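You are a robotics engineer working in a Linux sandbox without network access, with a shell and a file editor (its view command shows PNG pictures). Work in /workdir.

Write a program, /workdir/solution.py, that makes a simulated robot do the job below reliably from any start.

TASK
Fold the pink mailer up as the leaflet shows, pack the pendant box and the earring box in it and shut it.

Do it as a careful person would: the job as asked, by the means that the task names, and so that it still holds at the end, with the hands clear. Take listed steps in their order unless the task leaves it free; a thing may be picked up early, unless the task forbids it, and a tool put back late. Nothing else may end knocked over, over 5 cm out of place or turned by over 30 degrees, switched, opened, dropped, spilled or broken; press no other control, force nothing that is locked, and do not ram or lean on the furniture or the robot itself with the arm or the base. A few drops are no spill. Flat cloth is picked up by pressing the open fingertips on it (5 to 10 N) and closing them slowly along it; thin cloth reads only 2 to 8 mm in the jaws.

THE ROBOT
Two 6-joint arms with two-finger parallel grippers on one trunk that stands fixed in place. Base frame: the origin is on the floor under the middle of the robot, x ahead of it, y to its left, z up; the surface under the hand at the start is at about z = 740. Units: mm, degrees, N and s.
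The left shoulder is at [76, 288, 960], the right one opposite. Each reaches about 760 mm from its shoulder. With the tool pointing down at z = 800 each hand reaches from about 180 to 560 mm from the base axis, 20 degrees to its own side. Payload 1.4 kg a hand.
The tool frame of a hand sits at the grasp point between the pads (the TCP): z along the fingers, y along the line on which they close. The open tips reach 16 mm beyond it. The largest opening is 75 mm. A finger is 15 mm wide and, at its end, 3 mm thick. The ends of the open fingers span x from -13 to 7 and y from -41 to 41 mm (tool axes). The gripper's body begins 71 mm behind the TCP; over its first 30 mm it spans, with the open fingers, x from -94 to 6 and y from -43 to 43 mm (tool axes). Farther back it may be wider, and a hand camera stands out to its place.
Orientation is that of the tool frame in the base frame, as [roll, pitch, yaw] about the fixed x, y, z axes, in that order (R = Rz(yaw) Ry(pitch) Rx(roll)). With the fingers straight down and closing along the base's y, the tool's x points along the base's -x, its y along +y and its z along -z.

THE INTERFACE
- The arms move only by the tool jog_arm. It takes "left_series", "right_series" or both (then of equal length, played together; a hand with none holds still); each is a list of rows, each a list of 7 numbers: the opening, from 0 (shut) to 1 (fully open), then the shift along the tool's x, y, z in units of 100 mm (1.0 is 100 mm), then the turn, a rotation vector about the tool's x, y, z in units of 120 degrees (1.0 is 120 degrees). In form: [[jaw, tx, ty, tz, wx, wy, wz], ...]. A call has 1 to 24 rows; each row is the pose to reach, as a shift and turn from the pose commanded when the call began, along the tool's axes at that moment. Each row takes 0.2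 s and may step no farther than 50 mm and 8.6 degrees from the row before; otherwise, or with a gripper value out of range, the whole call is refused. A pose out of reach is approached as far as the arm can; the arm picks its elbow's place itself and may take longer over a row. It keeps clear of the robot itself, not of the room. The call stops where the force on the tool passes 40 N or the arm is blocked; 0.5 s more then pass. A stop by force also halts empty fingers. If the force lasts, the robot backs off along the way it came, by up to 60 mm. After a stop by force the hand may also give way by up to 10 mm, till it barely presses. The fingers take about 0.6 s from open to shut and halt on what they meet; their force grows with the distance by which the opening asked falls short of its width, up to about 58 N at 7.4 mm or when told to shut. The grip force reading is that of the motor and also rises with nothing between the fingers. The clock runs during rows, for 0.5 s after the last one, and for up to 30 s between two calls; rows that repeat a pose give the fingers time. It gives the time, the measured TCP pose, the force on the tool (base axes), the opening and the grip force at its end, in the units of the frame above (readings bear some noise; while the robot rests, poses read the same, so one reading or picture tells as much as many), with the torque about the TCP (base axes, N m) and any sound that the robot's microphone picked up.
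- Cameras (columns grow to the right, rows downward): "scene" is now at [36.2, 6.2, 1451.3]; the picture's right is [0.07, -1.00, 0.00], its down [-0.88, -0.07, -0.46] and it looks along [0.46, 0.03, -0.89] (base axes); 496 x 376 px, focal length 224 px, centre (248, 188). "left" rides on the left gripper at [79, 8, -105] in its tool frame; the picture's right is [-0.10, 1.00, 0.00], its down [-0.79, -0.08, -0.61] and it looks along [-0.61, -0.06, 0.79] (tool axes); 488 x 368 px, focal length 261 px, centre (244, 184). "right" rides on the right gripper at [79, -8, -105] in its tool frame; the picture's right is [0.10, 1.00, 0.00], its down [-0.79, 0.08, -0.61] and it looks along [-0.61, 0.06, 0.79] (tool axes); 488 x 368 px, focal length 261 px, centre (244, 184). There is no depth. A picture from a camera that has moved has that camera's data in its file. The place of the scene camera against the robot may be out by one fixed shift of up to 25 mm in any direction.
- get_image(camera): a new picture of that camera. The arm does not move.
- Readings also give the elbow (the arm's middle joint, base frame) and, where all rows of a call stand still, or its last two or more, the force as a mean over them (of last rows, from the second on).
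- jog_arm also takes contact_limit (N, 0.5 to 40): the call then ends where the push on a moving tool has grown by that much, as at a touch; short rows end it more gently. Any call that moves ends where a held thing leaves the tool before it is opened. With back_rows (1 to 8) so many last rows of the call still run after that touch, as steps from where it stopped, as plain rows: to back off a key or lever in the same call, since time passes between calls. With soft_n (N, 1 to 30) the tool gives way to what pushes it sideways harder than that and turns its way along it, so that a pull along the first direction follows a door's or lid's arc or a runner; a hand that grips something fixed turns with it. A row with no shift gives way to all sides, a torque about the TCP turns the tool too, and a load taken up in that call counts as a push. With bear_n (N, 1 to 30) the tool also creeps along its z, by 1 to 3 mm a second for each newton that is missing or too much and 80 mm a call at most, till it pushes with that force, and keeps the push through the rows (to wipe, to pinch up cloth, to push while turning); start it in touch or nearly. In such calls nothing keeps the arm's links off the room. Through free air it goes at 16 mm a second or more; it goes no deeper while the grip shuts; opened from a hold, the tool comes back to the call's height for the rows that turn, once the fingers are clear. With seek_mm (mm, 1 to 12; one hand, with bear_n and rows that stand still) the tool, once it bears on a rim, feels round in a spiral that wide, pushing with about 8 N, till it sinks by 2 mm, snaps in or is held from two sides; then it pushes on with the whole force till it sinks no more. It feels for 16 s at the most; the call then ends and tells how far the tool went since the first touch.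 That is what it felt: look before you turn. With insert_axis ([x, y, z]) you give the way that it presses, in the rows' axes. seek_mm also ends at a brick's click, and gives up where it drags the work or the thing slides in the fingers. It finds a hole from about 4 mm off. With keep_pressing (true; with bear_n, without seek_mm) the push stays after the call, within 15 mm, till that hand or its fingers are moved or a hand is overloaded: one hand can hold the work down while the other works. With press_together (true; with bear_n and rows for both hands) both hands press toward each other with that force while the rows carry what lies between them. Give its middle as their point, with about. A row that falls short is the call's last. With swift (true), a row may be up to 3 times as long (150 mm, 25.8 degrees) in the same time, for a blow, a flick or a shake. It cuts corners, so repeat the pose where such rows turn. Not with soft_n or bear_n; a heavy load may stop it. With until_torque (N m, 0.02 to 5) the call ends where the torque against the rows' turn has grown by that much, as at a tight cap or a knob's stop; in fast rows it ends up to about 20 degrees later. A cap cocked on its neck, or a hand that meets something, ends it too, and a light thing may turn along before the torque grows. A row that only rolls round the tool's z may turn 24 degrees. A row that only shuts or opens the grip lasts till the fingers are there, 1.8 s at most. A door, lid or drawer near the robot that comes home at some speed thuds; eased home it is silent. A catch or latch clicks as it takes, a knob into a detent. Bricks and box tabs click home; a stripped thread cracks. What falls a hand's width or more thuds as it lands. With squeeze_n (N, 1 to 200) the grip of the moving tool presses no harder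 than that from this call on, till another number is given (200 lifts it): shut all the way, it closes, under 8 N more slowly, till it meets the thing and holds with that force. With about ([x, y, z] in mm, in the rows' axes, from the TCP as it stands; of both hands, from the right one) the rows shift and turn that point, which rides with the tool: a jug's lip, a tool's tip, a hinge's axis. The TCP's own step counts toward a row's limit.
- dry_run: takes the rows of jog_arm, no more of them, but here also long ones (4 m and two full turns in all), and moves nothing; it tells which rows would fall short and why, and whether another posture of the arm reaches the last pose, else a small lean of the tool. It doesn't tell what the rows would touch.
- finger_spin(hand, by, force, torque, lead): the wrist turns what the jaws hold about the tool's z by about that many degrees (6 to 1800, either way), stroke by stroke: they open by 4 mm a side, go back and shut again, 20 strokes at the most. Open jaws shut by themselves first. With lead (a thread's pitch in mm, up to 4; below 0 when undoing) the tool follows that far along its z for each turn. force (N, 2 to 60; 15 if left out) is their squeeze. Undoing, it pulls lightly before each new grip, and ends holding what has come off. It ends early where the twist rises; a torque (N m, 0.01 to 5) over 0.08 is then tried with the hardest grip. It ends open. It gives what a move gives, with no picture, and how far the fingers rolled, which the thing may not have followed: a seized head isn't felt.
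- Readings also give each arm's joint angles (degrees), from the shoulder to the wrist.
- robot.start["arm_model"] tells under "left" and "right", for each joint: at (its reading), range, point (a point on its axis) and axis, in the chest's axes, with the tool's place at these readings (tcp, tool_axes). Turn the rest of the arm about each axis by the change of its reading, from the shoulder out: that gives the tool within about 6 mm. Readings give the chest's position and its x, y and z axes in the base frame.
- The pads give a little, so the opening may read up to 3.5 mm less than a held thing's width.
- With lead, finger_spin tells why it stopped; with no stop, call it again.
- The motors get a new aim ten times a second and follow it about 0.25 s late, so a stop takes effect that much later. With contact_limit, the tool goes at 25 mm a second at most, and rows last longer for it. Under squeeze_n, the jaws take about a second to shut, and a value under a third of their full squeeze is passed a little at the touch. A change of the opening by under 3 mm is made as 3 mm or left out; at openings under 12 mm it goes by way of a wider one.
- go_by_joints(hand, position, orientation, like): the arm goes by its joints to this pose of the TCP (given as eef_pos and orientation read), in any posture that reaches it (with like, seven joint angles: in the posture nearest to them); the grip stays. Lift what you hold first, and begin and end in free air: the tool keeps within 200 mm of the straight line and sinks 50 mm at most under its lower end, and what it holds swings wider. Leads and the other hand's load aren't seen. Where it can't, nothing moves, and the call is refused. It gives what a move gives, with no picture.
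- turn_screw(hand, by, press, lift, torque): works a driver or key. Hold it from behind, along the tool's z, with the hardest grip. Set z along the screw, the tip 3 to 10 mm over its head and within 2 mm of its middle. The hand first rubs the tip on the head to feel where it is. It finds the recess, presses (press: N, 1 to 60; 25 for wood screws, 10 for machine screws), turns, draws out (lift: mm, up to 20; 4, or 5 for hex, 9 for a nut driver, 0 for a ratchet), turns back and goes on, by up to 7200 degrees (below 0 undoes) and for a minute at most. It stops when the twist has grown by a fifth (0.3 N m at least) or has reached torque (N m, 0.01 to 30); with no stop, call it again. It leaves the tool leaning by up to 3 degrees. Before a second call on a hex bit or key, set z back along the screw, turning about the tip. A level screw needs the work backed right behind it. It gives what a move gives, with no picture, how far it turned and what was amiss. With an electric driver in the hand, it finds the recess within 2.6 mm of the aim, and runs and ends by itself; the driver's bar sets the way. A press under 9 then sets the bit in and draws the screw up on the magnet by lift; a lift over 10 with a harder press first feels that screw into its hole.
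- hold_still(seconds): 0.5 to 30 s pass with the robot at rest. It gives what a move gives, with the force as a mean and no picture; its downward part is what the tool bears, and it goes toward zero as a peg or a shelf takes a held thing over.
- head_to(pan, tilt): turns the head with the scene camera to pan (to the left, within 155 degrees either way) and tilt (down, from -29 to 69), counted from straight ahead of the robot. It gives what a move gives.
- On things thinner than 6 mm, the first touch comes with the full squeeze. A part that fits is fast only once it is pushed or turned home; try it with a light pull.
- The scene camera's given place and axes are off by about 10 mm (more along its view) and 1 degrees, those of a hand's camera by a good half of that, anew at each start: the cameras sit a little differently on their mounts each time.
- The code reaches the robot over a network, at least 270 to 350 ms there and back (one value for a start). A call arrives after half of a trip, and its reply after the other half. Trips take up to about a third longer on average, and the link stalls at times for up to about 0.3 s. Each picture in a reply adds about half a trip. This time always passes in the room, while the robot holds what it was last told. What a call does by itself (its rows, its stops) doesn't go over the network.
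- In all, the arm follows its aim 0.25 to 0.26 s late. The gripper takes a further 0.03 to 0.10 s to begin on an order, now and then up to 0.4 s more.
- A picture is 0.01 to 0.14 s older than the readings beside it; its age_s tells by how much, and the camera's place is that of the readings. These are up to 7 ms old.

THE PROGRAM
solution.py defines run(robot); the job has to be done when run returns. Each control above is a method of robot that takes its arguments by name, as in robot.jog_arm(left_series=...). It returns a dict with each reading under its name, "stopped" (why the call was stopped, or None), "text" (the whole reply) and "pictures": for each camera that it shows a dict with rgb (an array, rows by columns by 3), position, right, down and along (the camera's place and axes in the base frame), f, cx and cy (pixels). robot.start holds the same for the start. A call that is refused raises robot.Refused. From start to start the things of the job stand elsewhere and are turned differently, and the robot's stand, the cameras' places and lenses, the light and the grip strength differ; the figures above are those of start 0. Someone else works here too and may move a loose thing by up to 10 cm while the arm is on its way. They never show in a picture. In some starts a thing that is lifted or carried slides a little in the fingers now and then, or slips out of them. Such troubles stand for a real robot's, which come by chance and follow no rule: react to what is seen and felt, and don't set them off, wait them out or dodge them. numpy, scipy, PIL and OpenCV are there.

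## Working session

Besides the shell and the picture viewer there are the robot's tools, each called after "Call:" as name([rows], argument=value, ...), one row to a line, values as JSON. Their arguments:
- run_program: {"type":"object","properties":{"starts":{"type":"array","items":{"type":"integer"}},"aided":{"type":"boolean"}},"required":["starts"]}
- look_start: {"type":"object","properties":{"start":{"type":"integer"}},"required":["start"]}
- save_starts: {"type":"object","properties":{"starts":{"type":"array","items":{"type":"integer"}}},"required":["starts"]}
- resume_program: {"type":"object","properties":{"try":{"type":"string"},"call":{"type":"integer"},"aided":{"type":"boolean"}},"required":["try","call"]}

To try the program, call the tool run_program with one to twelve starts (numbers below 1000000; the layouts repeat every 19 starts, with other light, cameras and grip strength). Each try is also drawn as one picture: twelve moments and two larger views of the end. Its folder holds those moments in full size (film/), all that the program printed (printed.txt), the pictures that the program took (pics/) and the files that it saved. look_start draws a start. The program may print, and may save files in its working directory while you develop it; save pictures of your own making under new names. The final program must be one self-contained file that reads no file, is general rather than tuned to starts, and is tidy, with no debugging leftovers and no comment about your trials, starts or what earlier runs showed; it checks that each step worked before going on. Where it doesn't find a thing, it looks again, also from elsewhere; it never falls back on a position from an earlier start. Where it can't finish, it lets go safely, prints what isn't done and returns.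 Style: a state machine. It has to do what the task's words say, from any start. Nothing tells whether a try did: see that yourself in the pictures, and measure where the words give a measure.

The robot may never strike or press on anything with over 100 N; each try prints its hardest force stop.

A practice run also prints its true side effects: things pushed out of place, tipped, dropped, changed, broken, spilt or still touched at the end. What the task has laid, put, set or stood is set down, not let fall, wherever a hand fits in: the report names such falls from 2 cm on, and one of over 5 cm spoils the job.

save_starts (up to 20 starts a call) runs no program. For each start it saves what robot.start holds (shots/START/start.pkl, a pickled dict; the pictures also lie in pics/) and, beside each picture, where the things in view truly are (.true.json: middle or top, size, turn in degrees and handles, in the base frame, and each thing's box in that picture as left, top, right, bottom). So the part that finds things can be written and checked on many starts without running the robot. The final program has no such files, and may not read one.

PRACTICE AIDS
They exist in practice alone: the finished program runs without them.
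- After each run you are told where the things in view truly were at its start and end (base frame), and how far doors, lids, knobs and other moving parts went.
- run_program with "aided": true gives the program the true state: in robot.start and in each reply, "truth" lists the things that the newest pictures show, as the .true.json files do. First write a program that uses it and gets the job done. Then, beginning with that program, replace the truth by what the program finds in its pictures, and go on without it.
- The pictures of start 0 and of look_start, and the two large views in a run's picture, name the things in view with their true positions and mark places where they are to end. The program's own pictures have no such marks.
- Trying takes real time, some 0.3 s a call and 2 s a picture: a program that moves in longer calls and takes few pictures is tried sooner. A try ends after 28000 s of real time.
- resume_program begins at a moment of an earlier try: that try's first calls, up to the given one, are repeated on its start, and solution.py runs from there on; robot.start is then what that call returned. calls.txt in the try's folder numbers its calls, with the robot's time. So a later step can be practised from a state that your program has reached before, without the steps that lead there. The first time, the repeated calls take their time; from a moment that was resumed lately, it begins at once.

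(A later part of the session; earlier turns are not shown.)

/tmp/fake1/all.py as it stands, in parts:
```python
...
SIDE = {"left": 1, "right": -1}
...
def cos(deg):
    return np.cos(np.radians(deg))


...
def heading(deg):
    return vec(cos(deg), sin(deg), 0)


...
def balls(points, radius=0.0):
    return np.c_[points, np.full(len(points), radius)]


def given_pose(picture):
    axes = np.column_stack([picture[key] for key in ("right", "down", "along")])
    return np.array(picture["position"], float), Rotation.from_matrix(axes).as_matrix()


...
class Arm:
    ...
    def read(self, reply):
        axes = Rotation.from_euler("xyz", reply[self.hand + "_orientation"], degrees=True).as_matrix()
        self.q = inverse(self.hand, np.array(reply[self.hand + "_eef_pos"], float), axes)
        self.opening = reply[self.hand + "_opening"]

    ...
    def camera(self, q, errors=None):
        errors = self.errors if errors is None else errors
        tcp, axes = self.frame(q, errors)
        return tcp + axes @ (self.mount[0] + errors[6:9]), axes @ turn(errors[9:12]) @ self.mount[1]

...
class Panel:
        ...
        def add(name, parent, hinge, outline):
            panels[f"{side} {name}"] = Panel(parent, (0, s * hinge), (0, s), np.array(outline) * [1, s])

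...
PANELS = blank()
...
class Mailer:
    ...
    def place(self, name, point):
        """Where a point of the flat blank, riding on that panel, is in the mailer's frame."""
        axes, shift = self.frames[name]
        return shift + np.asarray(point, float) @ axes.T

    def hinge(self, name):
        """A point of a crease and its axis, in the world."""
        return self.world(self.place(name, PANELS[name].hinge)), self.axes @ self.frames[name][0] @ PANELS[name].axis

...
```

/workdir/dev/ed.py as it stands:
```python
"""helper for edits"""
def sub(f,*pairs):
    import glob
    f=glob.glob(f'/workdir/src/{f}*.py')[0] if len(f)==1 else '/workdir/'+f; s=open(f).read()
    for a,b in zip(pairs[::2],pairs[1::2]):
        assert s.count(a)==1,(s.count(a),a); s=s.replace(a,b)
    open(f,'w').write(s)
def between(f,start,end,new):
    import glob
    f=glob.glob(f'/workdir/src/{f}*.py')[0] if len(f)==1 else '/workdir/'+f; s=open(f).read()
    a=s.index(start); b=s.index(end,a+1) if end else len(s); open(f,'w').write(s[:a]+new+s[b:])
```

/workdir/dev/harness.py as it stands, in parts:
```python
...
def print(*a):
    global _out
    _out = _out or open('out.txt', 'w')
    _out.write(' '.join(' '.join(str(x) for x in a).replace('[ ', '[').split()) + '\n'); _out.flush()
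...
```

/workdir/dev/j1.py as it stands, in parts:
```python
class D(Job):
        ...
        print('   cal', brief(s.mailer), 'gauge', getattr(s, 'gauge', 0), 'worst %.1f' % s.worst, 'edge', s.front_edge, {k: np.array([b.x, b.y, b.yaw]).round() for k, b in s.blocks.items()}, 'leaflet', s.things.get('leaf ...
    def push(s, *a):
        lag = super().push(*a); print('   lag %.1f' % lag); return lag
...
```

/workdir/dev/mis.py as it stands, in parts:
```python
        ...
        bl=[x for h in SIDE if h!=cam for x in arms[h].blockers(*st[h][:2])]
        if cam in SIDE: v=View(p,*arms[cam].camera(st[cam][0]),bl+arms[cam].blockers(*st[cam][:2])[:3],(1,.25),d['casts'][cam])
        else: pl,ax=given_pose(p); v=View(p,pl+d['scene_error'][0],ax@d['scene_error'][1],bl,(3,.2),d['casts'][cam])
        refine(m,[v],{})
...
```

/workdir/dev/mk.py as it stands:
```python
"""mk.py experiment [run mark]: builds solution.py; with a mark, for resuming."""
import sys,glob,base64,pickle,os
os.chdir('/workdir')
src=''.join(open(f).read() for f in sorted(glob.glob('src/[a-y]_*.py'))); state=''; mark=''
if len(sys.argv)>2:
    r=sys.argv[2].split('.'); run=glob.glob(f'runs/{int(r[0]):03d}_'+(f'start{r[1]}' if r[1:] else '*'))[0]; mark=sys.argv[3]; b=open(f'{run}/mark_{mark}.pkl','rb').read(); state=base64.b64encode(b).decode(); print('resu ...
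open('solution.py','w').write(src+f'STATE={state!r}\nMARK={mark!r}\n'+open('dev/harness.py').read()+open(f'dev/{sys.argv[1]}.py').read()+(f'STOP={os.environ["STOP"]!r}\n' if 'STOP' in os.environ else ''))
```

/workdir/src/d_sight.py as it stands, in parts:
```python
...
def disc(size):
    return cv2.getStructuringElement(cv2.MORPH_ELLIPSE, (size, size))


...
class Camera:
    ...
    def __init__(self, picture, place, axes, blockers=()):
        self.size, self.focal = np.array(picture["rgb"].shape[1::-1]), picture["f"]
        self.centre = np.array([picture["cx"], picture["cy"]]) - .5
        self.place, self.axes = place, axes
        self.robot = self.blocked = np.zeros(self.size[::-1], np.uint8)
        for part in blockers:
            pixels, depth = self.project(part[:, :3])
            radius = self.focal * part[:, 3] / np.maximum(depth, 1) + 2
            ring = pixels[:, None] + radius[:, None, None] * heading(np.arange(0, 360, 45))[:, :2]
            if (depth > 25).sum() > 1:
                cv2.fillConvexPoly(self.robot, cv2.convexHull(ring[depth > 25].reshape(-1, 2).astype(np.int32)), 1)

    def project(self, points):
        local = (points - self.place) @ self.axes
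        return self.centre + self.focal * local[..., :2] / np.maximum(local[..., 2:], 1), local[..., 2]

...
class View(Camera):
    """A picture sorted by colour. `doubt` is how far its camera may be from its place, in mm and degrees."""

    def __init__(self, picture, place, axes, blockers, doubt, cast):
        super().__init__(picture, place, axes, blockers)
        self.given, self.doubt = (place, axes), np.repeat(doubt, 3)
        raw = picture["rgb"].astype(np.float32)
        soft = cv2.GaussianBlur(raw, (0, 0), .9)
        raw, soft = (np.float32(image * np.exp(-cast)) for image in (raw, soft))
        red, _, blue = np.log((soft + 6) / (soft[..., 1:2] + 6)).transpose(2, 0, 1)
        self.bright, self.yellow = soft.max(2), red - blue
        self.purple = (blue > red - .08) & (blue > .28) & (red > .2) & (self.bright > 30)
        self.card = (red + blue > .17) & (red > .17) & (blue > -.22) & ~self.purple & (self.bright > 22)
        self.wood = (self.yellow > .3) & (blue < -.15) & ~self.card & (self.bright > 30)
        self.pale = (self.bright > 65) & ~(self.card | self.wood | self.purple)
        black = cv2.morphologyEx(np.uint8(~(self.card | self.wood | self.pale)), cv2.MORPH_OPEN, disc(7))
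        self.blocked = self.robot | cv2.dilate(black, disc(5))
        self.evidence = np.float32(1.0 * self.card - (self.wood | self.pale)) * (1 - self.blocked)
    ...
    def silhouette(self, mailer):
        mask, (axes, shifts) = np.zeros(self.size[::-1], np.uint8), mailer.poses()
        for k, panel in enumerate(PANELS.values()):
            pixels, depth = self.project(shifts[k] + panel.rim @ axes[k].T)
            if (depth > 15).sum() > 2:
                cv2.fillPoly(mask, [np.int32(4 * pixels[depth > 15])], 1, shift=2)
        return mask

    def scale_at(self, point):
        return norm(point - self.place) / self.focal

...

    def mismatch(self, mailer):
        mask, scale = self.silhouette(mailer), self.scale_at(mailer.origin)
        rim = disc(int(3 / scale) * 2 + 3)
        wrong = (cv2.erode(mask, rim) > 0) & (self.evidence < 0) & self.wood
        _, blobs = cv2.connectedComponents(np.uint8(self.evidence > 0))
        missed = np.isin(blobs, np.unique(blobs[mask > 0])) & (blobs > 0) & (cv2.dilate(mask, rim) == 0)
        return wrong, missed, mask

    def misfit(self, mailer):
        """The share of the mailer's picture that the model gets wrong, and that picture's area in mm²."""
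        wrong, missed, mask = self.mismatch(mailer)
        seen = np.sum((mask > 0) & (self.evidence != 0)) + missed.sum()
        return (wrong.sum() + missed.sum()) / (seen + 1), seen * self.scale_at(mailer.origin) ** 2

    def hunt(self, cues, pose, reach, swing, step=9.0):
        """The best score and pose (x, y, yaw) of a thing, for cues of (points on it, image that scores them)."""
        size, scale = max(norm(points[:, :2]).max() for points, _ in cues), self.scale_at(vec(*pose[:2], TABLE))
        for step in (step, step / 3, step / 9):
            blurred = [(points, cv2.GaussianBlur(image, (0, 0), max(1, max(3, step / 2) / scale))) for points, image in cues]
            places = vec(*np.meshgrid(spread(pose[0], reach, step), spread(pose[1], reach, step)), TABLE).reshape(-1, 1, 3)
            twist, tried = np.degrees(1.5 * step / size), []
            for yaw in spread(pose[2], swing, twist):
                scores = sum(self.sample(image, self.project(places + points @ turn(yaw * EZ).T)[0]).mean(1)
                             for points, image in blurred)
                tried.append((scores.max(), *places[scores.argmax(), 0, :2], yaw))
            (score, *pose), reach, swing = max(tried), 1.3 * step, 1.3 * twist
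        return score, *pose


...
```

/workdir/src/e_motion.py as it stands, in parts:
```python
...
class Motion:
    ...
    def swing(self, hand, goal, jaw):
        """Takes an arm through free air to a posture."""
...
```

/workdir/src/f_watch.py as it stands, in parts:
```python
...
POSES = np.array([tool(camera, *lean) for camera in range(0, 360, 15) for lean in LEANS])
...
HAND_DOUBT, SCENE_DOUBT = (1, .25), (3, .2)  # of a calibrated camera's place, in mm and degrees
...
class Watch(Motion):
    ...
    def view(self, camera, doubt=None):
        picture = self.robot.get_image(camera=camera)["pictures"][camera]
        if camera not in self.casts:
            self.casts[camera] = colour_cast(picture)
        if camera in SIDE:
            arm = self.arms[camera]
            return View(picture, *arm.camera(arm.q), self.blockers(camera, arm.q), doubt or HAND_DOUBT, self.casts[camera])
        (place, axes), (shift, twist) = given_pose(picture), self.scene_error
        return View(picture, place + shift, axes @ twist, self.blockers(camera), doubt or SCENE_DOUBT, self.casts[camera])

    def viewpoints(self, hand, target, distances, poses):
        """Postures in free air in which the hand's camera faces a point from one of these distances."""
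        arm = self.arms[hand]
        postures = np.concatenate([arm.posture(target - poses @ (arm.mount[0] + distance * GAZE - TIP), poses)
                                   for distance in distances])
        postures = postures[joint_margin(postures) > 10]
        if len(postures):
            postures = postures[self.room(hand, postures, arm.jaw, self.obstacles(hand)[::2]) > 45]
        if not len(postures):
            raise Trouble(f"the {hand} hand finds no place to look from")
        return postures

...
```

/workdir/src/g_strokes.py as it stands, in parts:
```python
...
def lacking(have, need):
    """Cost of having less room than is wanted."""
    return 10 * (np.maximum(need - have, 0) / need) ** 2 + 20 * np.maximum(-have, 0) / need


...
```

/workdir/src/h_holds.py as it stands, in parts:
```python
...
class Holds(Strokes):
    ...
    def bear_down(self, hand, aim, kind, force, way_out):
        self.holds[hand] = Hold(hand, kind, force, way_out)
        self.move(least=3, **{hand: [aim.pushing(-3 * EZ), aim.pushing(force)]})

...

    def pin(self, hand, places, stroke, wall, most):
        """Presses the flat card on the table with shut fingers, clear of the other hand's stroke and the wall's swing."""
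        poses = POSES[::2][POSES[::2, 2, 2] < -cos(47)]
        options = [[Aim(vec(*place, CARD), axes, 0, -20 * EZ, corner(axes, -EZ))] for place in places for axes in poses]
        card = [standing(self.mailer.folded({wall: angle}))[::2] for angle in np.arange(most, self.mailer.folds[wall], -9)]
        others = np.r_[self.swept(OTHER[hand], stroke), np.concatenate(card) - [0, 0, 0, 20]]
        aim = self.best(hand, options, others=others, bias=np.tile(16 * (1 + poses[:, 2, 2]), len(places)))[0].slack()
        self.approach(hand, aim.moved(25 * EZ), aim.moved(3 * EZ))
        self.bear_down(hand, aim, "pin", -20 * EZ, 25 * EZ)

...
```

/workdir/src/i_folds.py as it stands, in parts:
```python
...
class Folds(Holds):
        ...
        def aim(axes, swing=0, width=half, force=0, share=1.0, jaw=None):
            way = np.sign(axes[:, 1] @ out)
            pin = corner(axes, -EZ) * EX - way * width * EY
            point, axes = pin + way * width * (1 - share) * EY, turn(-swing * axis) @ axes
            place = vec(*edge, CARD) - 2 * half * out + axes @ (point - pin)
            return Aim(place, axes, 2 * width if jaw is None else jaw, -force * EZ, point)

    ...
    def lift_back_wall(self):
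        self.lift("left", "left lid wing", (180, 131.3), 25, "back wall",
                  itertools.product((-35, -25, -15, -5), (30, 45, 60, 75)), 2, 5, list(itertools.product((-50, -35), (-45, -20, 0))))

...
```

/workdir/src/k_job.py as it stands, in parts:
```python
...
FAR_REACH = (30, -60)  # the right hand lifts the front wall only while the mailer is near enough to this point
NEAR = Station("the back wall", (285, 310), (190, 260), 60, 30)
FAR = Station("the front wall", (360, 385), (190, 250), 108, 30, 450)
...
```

View /workdir/v/a.png

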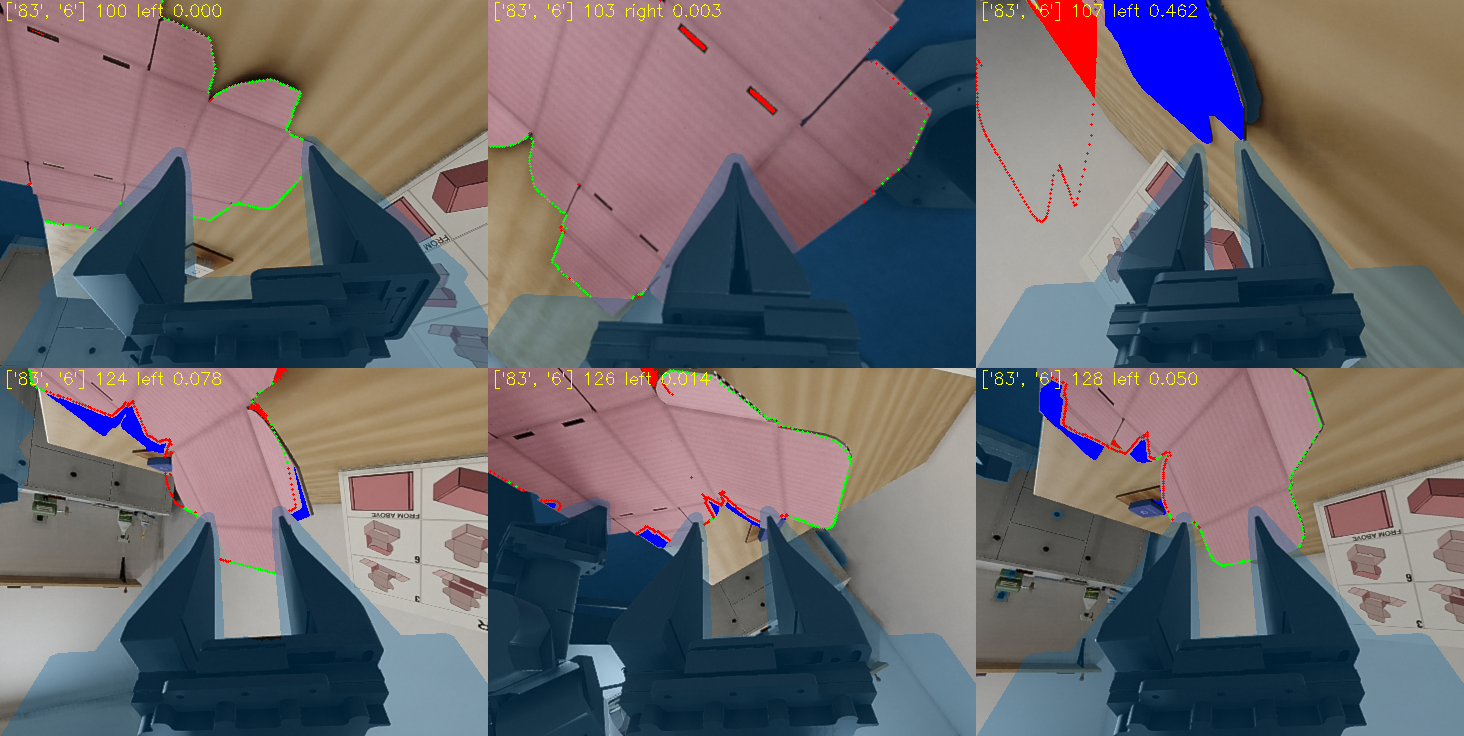

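```bash
cd /workdir && cat dev/map.py dev/fake.py; grep -h -A6 "lift the back wall" runs/083_start*/out.txt runs/07[6-8]_*/out.txt | grep -E "plan r|look" | cut -c1-120 | head -30
```

```text
"""map.py group: worst plan cost of each stroke over stations"""
import sys
G=sys.argv[1]; XS,YS,YAWS=map(eval,sys.argv[2:5]); sys.argv=['','078_start3']
exec(open('/workdir/dev/fake.py').read().split('try: job.run()')[0])
class M(F):
    def accept(s,hand,costs,aims): s.worst=max(s.worst,max(costs))
    def move(s,step=0,least=0,**aims):
        for h,a in aims.items(): s.arms[h].q=s.arms[h].target=s.arms[h].command=s.posture(h,a[-1]); s.arms[h].jaw=s.arms[h].opening=a[-1].jaw
    def travel(s,h,a): s.move(**{h:[a]})
    def settle(s,*a): pass
    def drive(s,h,a): s.move(**{h:a})
    def grip(s,h,jaw,squeeze=200): s.arms[h].jaw=jaw; return jaw or (66 if squeeze==7 else 9)
    def park(s,h): s.arms[h].q=s.arms[h].target=s.arms[h].posture(*PARK[h])
job.__class__=M; job.things={}; L,R='left','right'; j=job
W=lambda side:dict.fromkeys(side_wall(side)+ears(side),90); BOX={**W(L),**W(R),'front wall':90,'back wall':90}
S={'1':({},[('hook',lambda:j.hook(L,(180,131.3),90),{'left lid wing':11}),('lift',j.lift_back_wall,{'back wall':48,'left lid wing':18}),('push',lambda:j.push_back_wall(L,False),{})]),
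'2':({'back wall':73,'left lid wing':18},[('hook',lambda:j.hook(L,(-80,-135),-90),{'right front ear':11}),('lift',j.lift_front_wall,{'front wall':47,'right front ear':18}),('deep',lambda:j.push_back_wall(L,True),{})]),
'3':({'back wall':94,'left lid wing':18,'front wall':47,'right front ear':18,'left back ear':-40,'right back ear':-40},[('clasp',lambda:j.clasp(L),{'front wall':89}),('bear',lambda:j.fold_ear(R,'right back ear'),{'right back ear':86}),('fear',lambda:j.fold_ear(R,'right front ear'),{'right front ear':86}),('raise',lambda:j.raise_side_wall(R),dict(zip(side_wall(R),(46,11,11)))),('roll',lambda:j.roll_side_wall(R),W(R)),('wall',lambda:j.take_wall(R),{})]),
'4':({**W(R),'front wall':90,'back wall':90,'left back ear':-40,'left lid wing':18},[('wall',lambda:j.take_wall(R),{}),('wing',lambda:j.open_wing(L),{'left lid wing':-5}),('bear',lambda:j.fold_ear(L,'left back ear'),{'left back ear':86}),('fear',lambda:j.fold_ear(L,'left front ear'),{'left front ear':86}),('raise',lambda:j.raise_side_wall(L),dict(zip(side_wall(L),(46,11,11)))),('roll',lambda:j.roll_side_wall(L),W(L))]),
'5':(BOX,[('wall',lambda:j.take_wall(L),{}),('tuck',lambda:j.fold_tuck_flap(R),{'lid':-4,'tuck flap':57}),('rwing',lambda:j.fold_wing(R),{'right lid wing':92}),('rim',lambda:(j.clear(L),j.take_rim(R)),{}),('lwing',lambda:j.fold_wing(L),{'left lid wing':92}),('lower',lambda:j.press_lid(L,84,1.9),{'lid':46}),('in',lambda:j.tuck_in(L),{'lid':63,'tuck flap':104}),('press',lambda:j.press_lid(L,91,8),{})])}
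f0,steps=S[G]; print('group',G,[n for n,_,_ in steps])
for yaw in YAWS:
  for y in YS:
    row=[]
    for x in XS:
        j.holds={}; j.park(L); j.park(R); j.mailer=Mailer(x,y,yaw).folded(f0); cs=[]
        for n,act,out in steps:
            j.worst=0
            if G in '12': j.clear(L,R)
            try: act()
            except Trouble: j.worst=999
            cs.append('%3d'%min(j.worst,999)); j.mailer=j.mailer.folded(out)
        row.append(f'{x}:'+''.join(c.rjust(4) for c in cs))
    print(f'yaw {yaw} y {y} | '+' | '.join(row),flush=True)
"""fake.py run [mark]: plans the whole job from a mark with a robot that follows perfectly."""
import sys,pickle,glob,os,types,numpy as np
run=glob.glob(f'/workdir/runs/{sys.argv[1]}')[0]; mark=sys.argv[2] if len(sys.argv)>2 else '2'; n=int(run.split('start')[1])
src=''.join(open(f).read() for f in sorted(glob.glob('/workdir/src/[a-y]_*.py')))+open('/workdir/dev/harness.py').read()+open('/workdir/dev/j1.py').read()
src=src.replace('        return sum(terms)','        self.terms = terms; return sum(terms)')
os.makedirs(f'/tmp/fake{n}',exist_ok=True); os.chdir(f'/tmp/fake{n}'); open('all.py','w').write(src)
m=types.ModuleType('sol'); sys.modules['sol']=m; exec(compile(src,'all.py','exec'),m.__dict__); globals().update({k:v for k,v in m.__dict__.items() if not k.startswith('__') and k not in ('run','print')})
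m.print=lambda *a: print(' '.join(' '.join(str(x) for x in a).replace('[ ','[').split()),flush=True); m.save_mark=lambda *a:None
if len(sys.argv)>3: m.STOP=sys.argv[3]
m.TROUBLES=0; m.STOP=sys.argv[3] if len(sys.argv)>3 else ''; WHY=float(os.environ.get('WHY',60))
class Fake:
    class Refused(Exception): pass
    def __init__(s): s.start=pickle.load(open(f'/workdir/shots/{n%19}/start.pkl','rb')); s.t=0; s.width=0
    def jog_arm(s,**k):
        s.t+=max(len(v) for n,v in k.items() if 'series' in n)*.2+.8; r=dict(s.start,time=s.t,stopped=None,text='')
        for h,a in s.job.arms.items():
            c=Chain(h,a.target); r[h+'_eef_pos']=c.tcp; r[h+'_orientation']=Rotation.from_matrix(c.axes).as_euler('xyz',degrees=True); r[h+'_opening']=a.jaw
        return r
class F(D):
    def look(s,hand,unsure):
        s.swing(hand,s.viewpoint(hand,[u for u in unsure if 'top' not in u],np.diag(doubts({**dict.fromkeys(unsure,8),'place':8,'yaw':2.5})**2),[]),s.arms[hand].jaw)
    def best(s,hand,options,touched=(),others=None,bias=0):
        s.ctx=(touched,others); 
        try: return super().best(hand,options,touched,others,bias)
        finally: s.ctx=None
    def accept(s,hand,costs,aims):
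        if getattr(s,'ctx',None) and max(costs)>WHY:
            for k,(c,a) in enumerate(zip(costs,aims)):
                if c>WHY:
                    q=s.posture(hand,a)[None]; s.cost(hand,q,a.jaw,np.array([a.force],float),s.mailer.folded(a.folds),*s.ctx)
                    print('     aim',k,'joint/table/things/other/body/fingers/cmd/lead',np.array(s.terms)[:,0].round().astype(int),'q',q[0].round().astype(int))
        super().accept(hand,costs,aims)
    def glance(s,hand): pass
    def relocate(s): pass
    def check_cargo(s): pass
    def view(s,*a): return None
    def pick_out(s,*a): return True
    def where(s,hand,point=(0,0,0)):
        tip,axes=s.arms[hand].tip(); return s.mailer.local(tip+axes@point)
    def grip(s,hand,jaw,squeeze=200):
        o=Job.grip(s,hand,jaw,squeeze); return o if jaw else 66 if squeeze==7 else 9
    def course(s,goal):
        c=super().course(goal); print('   course to',brief(replace(goal,folds={})),'gap %.0f from %.0f'%(min(map(s.gap,c)),s.gap(s.mailer))); return c
f=Fake(); p=Proxy(f,0); job=restore(F,p,pickle.load(open(f'{run}/mark_{mark}.pkl','rb'))); p.job=f.job=job; job.calibrated=True; p.truth={}
try: job.run()
except SystemError: print('STOPPED')
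print('end calls',p.n,'t',round(f.t),'cpu',round(time.process_time()))
plan r cost [12] lean 12 to -40 cam -76
look 0.071/32 0.001/99 at [315. 185. -2.] off [-0.2 -2.1 0. ] bw=35 lw=21
!! ['inspect', 'look', 'look']
Could not see how the mailer stands: the mailer does not look as expected.
plan r cost [17] lean 24 to -100 cam -89
look 0.042/32 0.005/40 at [310. 234. 1.] off [-1.3 -1. -0.8] bw=35 lw=22
!! ['inspect', 'look', 'look']
Could not see how the mailer stands: the mailer does not look as expected.
plan r cost [12] lean 0 to -180 cam -90
look 0.055/32 0.002/41 at [312. 186. 2.] off [-1. 0.1 -0.4] bw=34 lw=20
!! ['inspect', 'look', 'look']
Could not see how the mailer stands: the mailer does not look as expected.
plan r cost [13] lean 12 to -100 cam -90
look 0.017/31 0.000/76 at [312. 206. -1.] off [-1.3 -3. 0.2] bw=35 lw=19
plan r cost [11] lean 24 to 180 cam -62
look 0.084/34 0.013/91 0.050/58 at [416. 193. -0.] off [45.8 1.2 -1.7] bw=73(-1) L=-17(29) lw=26(23)
!! ['inspect', 'look', 'look']
Could not see how the mailer stands: the mailer does not look as expected.
plan r cost [10] lean 12 to -100 cam -90
look 0.053/33 0.064/102 at [312. 177. 2.] off [-2.6 -0.2 0. ] bw=34 lw=27
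!! ['inspect', 'look', 'look']
```

```bash
cd /workdir && python3 - <<'E'
exec(open('/workdir/dev/ed.py').read())
sub('h','''    def pin(self, hand, places, stroke, wall, most):
        """Presses the flat card on the table with shut fingers, clear of the other hand's stroke and the wall's swing."""
        poses = POSES[::2][POSES[::2, 2, 2] < -cos(47)]
''','''    def pin(self, hand, places, stroke, wall, most):
        """Presses the flat card on the table with shut fingers, clear of the other hand's stroke and the wall's swing.

        Of the places, those near the wall hold best, and those near the table's edge do not hold at all.
        """
        poses = POSES[::2][POSES[::2, 2, 2] < -cos(47)]
        levers = [.25 * abs(x - PANELS[wall].hinge[0]) + 5 * lacking(self.mailer.x + x - self.front_edge, 60) for x, _ in places]
''','bias=np.tile(16 * (1 + poses[:, 2, 2]), len(places)))','bias=np.add.outer(levers, 16 * (1 + poses[:, 2, 2])).ravel())')
sub('i','list(itertools.product((-50, -35), (-45, -20, 0)))','list(itertools.product((-45, -30, -15), (-45, -20, 0)))')
sub('k','(190, 260), 60, 30)','(190, 260), 85, 30)')
between('d','    def mismatch(self','    def hunt(','''    def mismatch(self, mailer):
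        """Masks of the model's card where the picture shows wood, of pink card that the model lacks, and of the model."""
        mask, scale = self.silhouette(mailer), self.scale_at(mailer.origin)
        rim = disc(int(3 / scale) * 2 + 3)
        wrong = (cv2.erode(mask, rim) > 0) & (self.evidence < 0) & self.wood
        _, blobs = cv2.connectedComponents(np.uint8((self.evidence > 0) & ((self.leaflet == 0) | (mask > 0))))
        missed = np.isin(blobs, np.unique(blobs[mask > 0])) & (blobs > 0) & (cv2.dilate(mask, rim) == 0)
        return wrong, missed, mask > 0

    def misfit(self, mailer):
        """The share of the mailer's picture that the model gets wrong, and that picture's area in mm²."""
        wrong, missed, mask = self.mismatch(mailer)
        seen = np.sum(mask & (self.evidence != 0)) + missed.sum()
        return (wrong.sum() + missed.sum()) / (seen + 1), seen * self.scale_at(mailer.origin) ** 2

''')
sub('d','''        self.robot = self.blocked = np.zeros(self.size[::-1], np.uint8)
        for part in blockers:
            pixels, depth = self.project(part[:, :3])
            radius = self.focal * part[:, 3] / np.maximum(depth, 1) + 2
            ring = pixels[:, None] + radius[:, None, None] * heading(np.arange(0, 360, 45))[:, :2]
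            if (depth > 25).sum() > 1:
                cv2.fillConvexPoly(self.robot, cv2.convexHull(ring[depth > 25].reshape(-1, 2).astype(np.int32)), 1)
''','''        self.robot = self.blocked = self.hulls(blockers)

    def hulls(self, parts):
        """A mask of the hulls of these sets of balls."""
        mask = np.zeros(self.size[::-1], np.uint8)
        for part in parts:
            pixels, depth = self.project(part[:, :3])
            radius = self.focal * part[:, 3] / np.maximum(depth, 1) + 2
            ring = pixels[:, None] + radius[:, None, None] * heading(np.arange(0, 360, 45))[:, :2]
            if (depth > 25).sum() > 1:
                cv2.fillConvexPoly(mask, cv2.convexHull(ring[depth > 25].reshape(-1, 2).astype(np.int32)), 1)
        return mask
''','''    """A picture sorted by colour. `doubt` is how far its camera may be from its place, in mm and degrees."""

    def __init__(self, picture, place, axes, blockers, doubt, cast):
        super().__init__(picture, place, axes, blockers)
''','''    """A picture sorted by colour. `doubt` is how far its camera may be from its place, in mm and degrees.

    The balls `leaflet` outline a part of the picture in which pink need not be card.
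    """

    def __init__(self, picture, place, axes, blockers, doubt, cast, leaflet=None):
        super().__init__(picture, place, axes, blockers)
        self.leaflet = self.hulls([] if leaflet is None else [leaflet])
''')
between('f','        if camera in SIDE:\n            arm = self.arms[camera]','    def viewpoints','''        if camera in SIDE:
            q = self.arms[camera].q
            pose, blockers, doubt = self.arms[camera].camera(q), self.blockers(camera, q), doubt or HAND_DOUBT
        else:
            (place, axes), (shift, twist) = given_pose(picture), self.scene_error
            pose, blockers, doubt = (place + shift, axes @ twist), self.blockers(camera), doubt or SCENE_DOUBT
        return View(picture, *pose, blockers, doubt, self.casts[camera], self.things.get("leaflet"))

''')
sub('dev/mis.py',"(1,.25),d['casts'][cam])","(1,.25),d['casts'][cam],d['things'].get('leaflet'))","(3,.2),d['casts'][cam])","(3,.2),d['casts'][cam],d['things'].get('leaflet'))")
sub('dev/map.py',"job.things={};","job.things={}; job.front_edge=float(os.environ.get('EDGE',180));")
sub('dev/j1.py',"    def push(s, *a):","""    def bear_down(s, hand, aim, kind, *a):
        if kind == 'pin': print('   pin at', aim.place[:2])
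        super().bear_down(hand, aim, kind, *a)
    def push(s, *a):""")
E
python3 dev/mis.py 83.12:113:116 83.18:252:252 83.7:113:118; EDGE=330 python3 dev/map.py 1 "(400,415,430)" "(150,190)" "(0,)"; python3 dev/map.py 1 "(310,)" "(190,)" "(0,)"
```

```text
group 1 ['hook', 'lift', 'push']
pin at [-15. -45.]
pin at [ 0. -180.]
pin at [-30. -45.]
pin at [ 0. -180.]
pin at [-15. -45.]
pin at [ 0. -180.]
yaw 0 y 150 | 400:  11  11  10 | 415:  13   9   9 | 430:  31  15  24
pin at [-15. -45.]
pin at [ 0. -180.]
pin at [-15. -45.]
pin at [ 0. -180.]
pin at [-30. -45.]
pin at [ 0. -180.]
yaw 0 y 190 | 400:  11  16  21 | 415:  12  18  36 | 430:  16  18  28
group 1 ['hook', 'lift', 'push']
pin at [-15. -45.]
pin at [ 0. -180.]
yaw 0 y 190 | 310:   1  13   7
```

```bash
cd /workdir && python3 dev/mk.py j1
```

```text
(no output)
```

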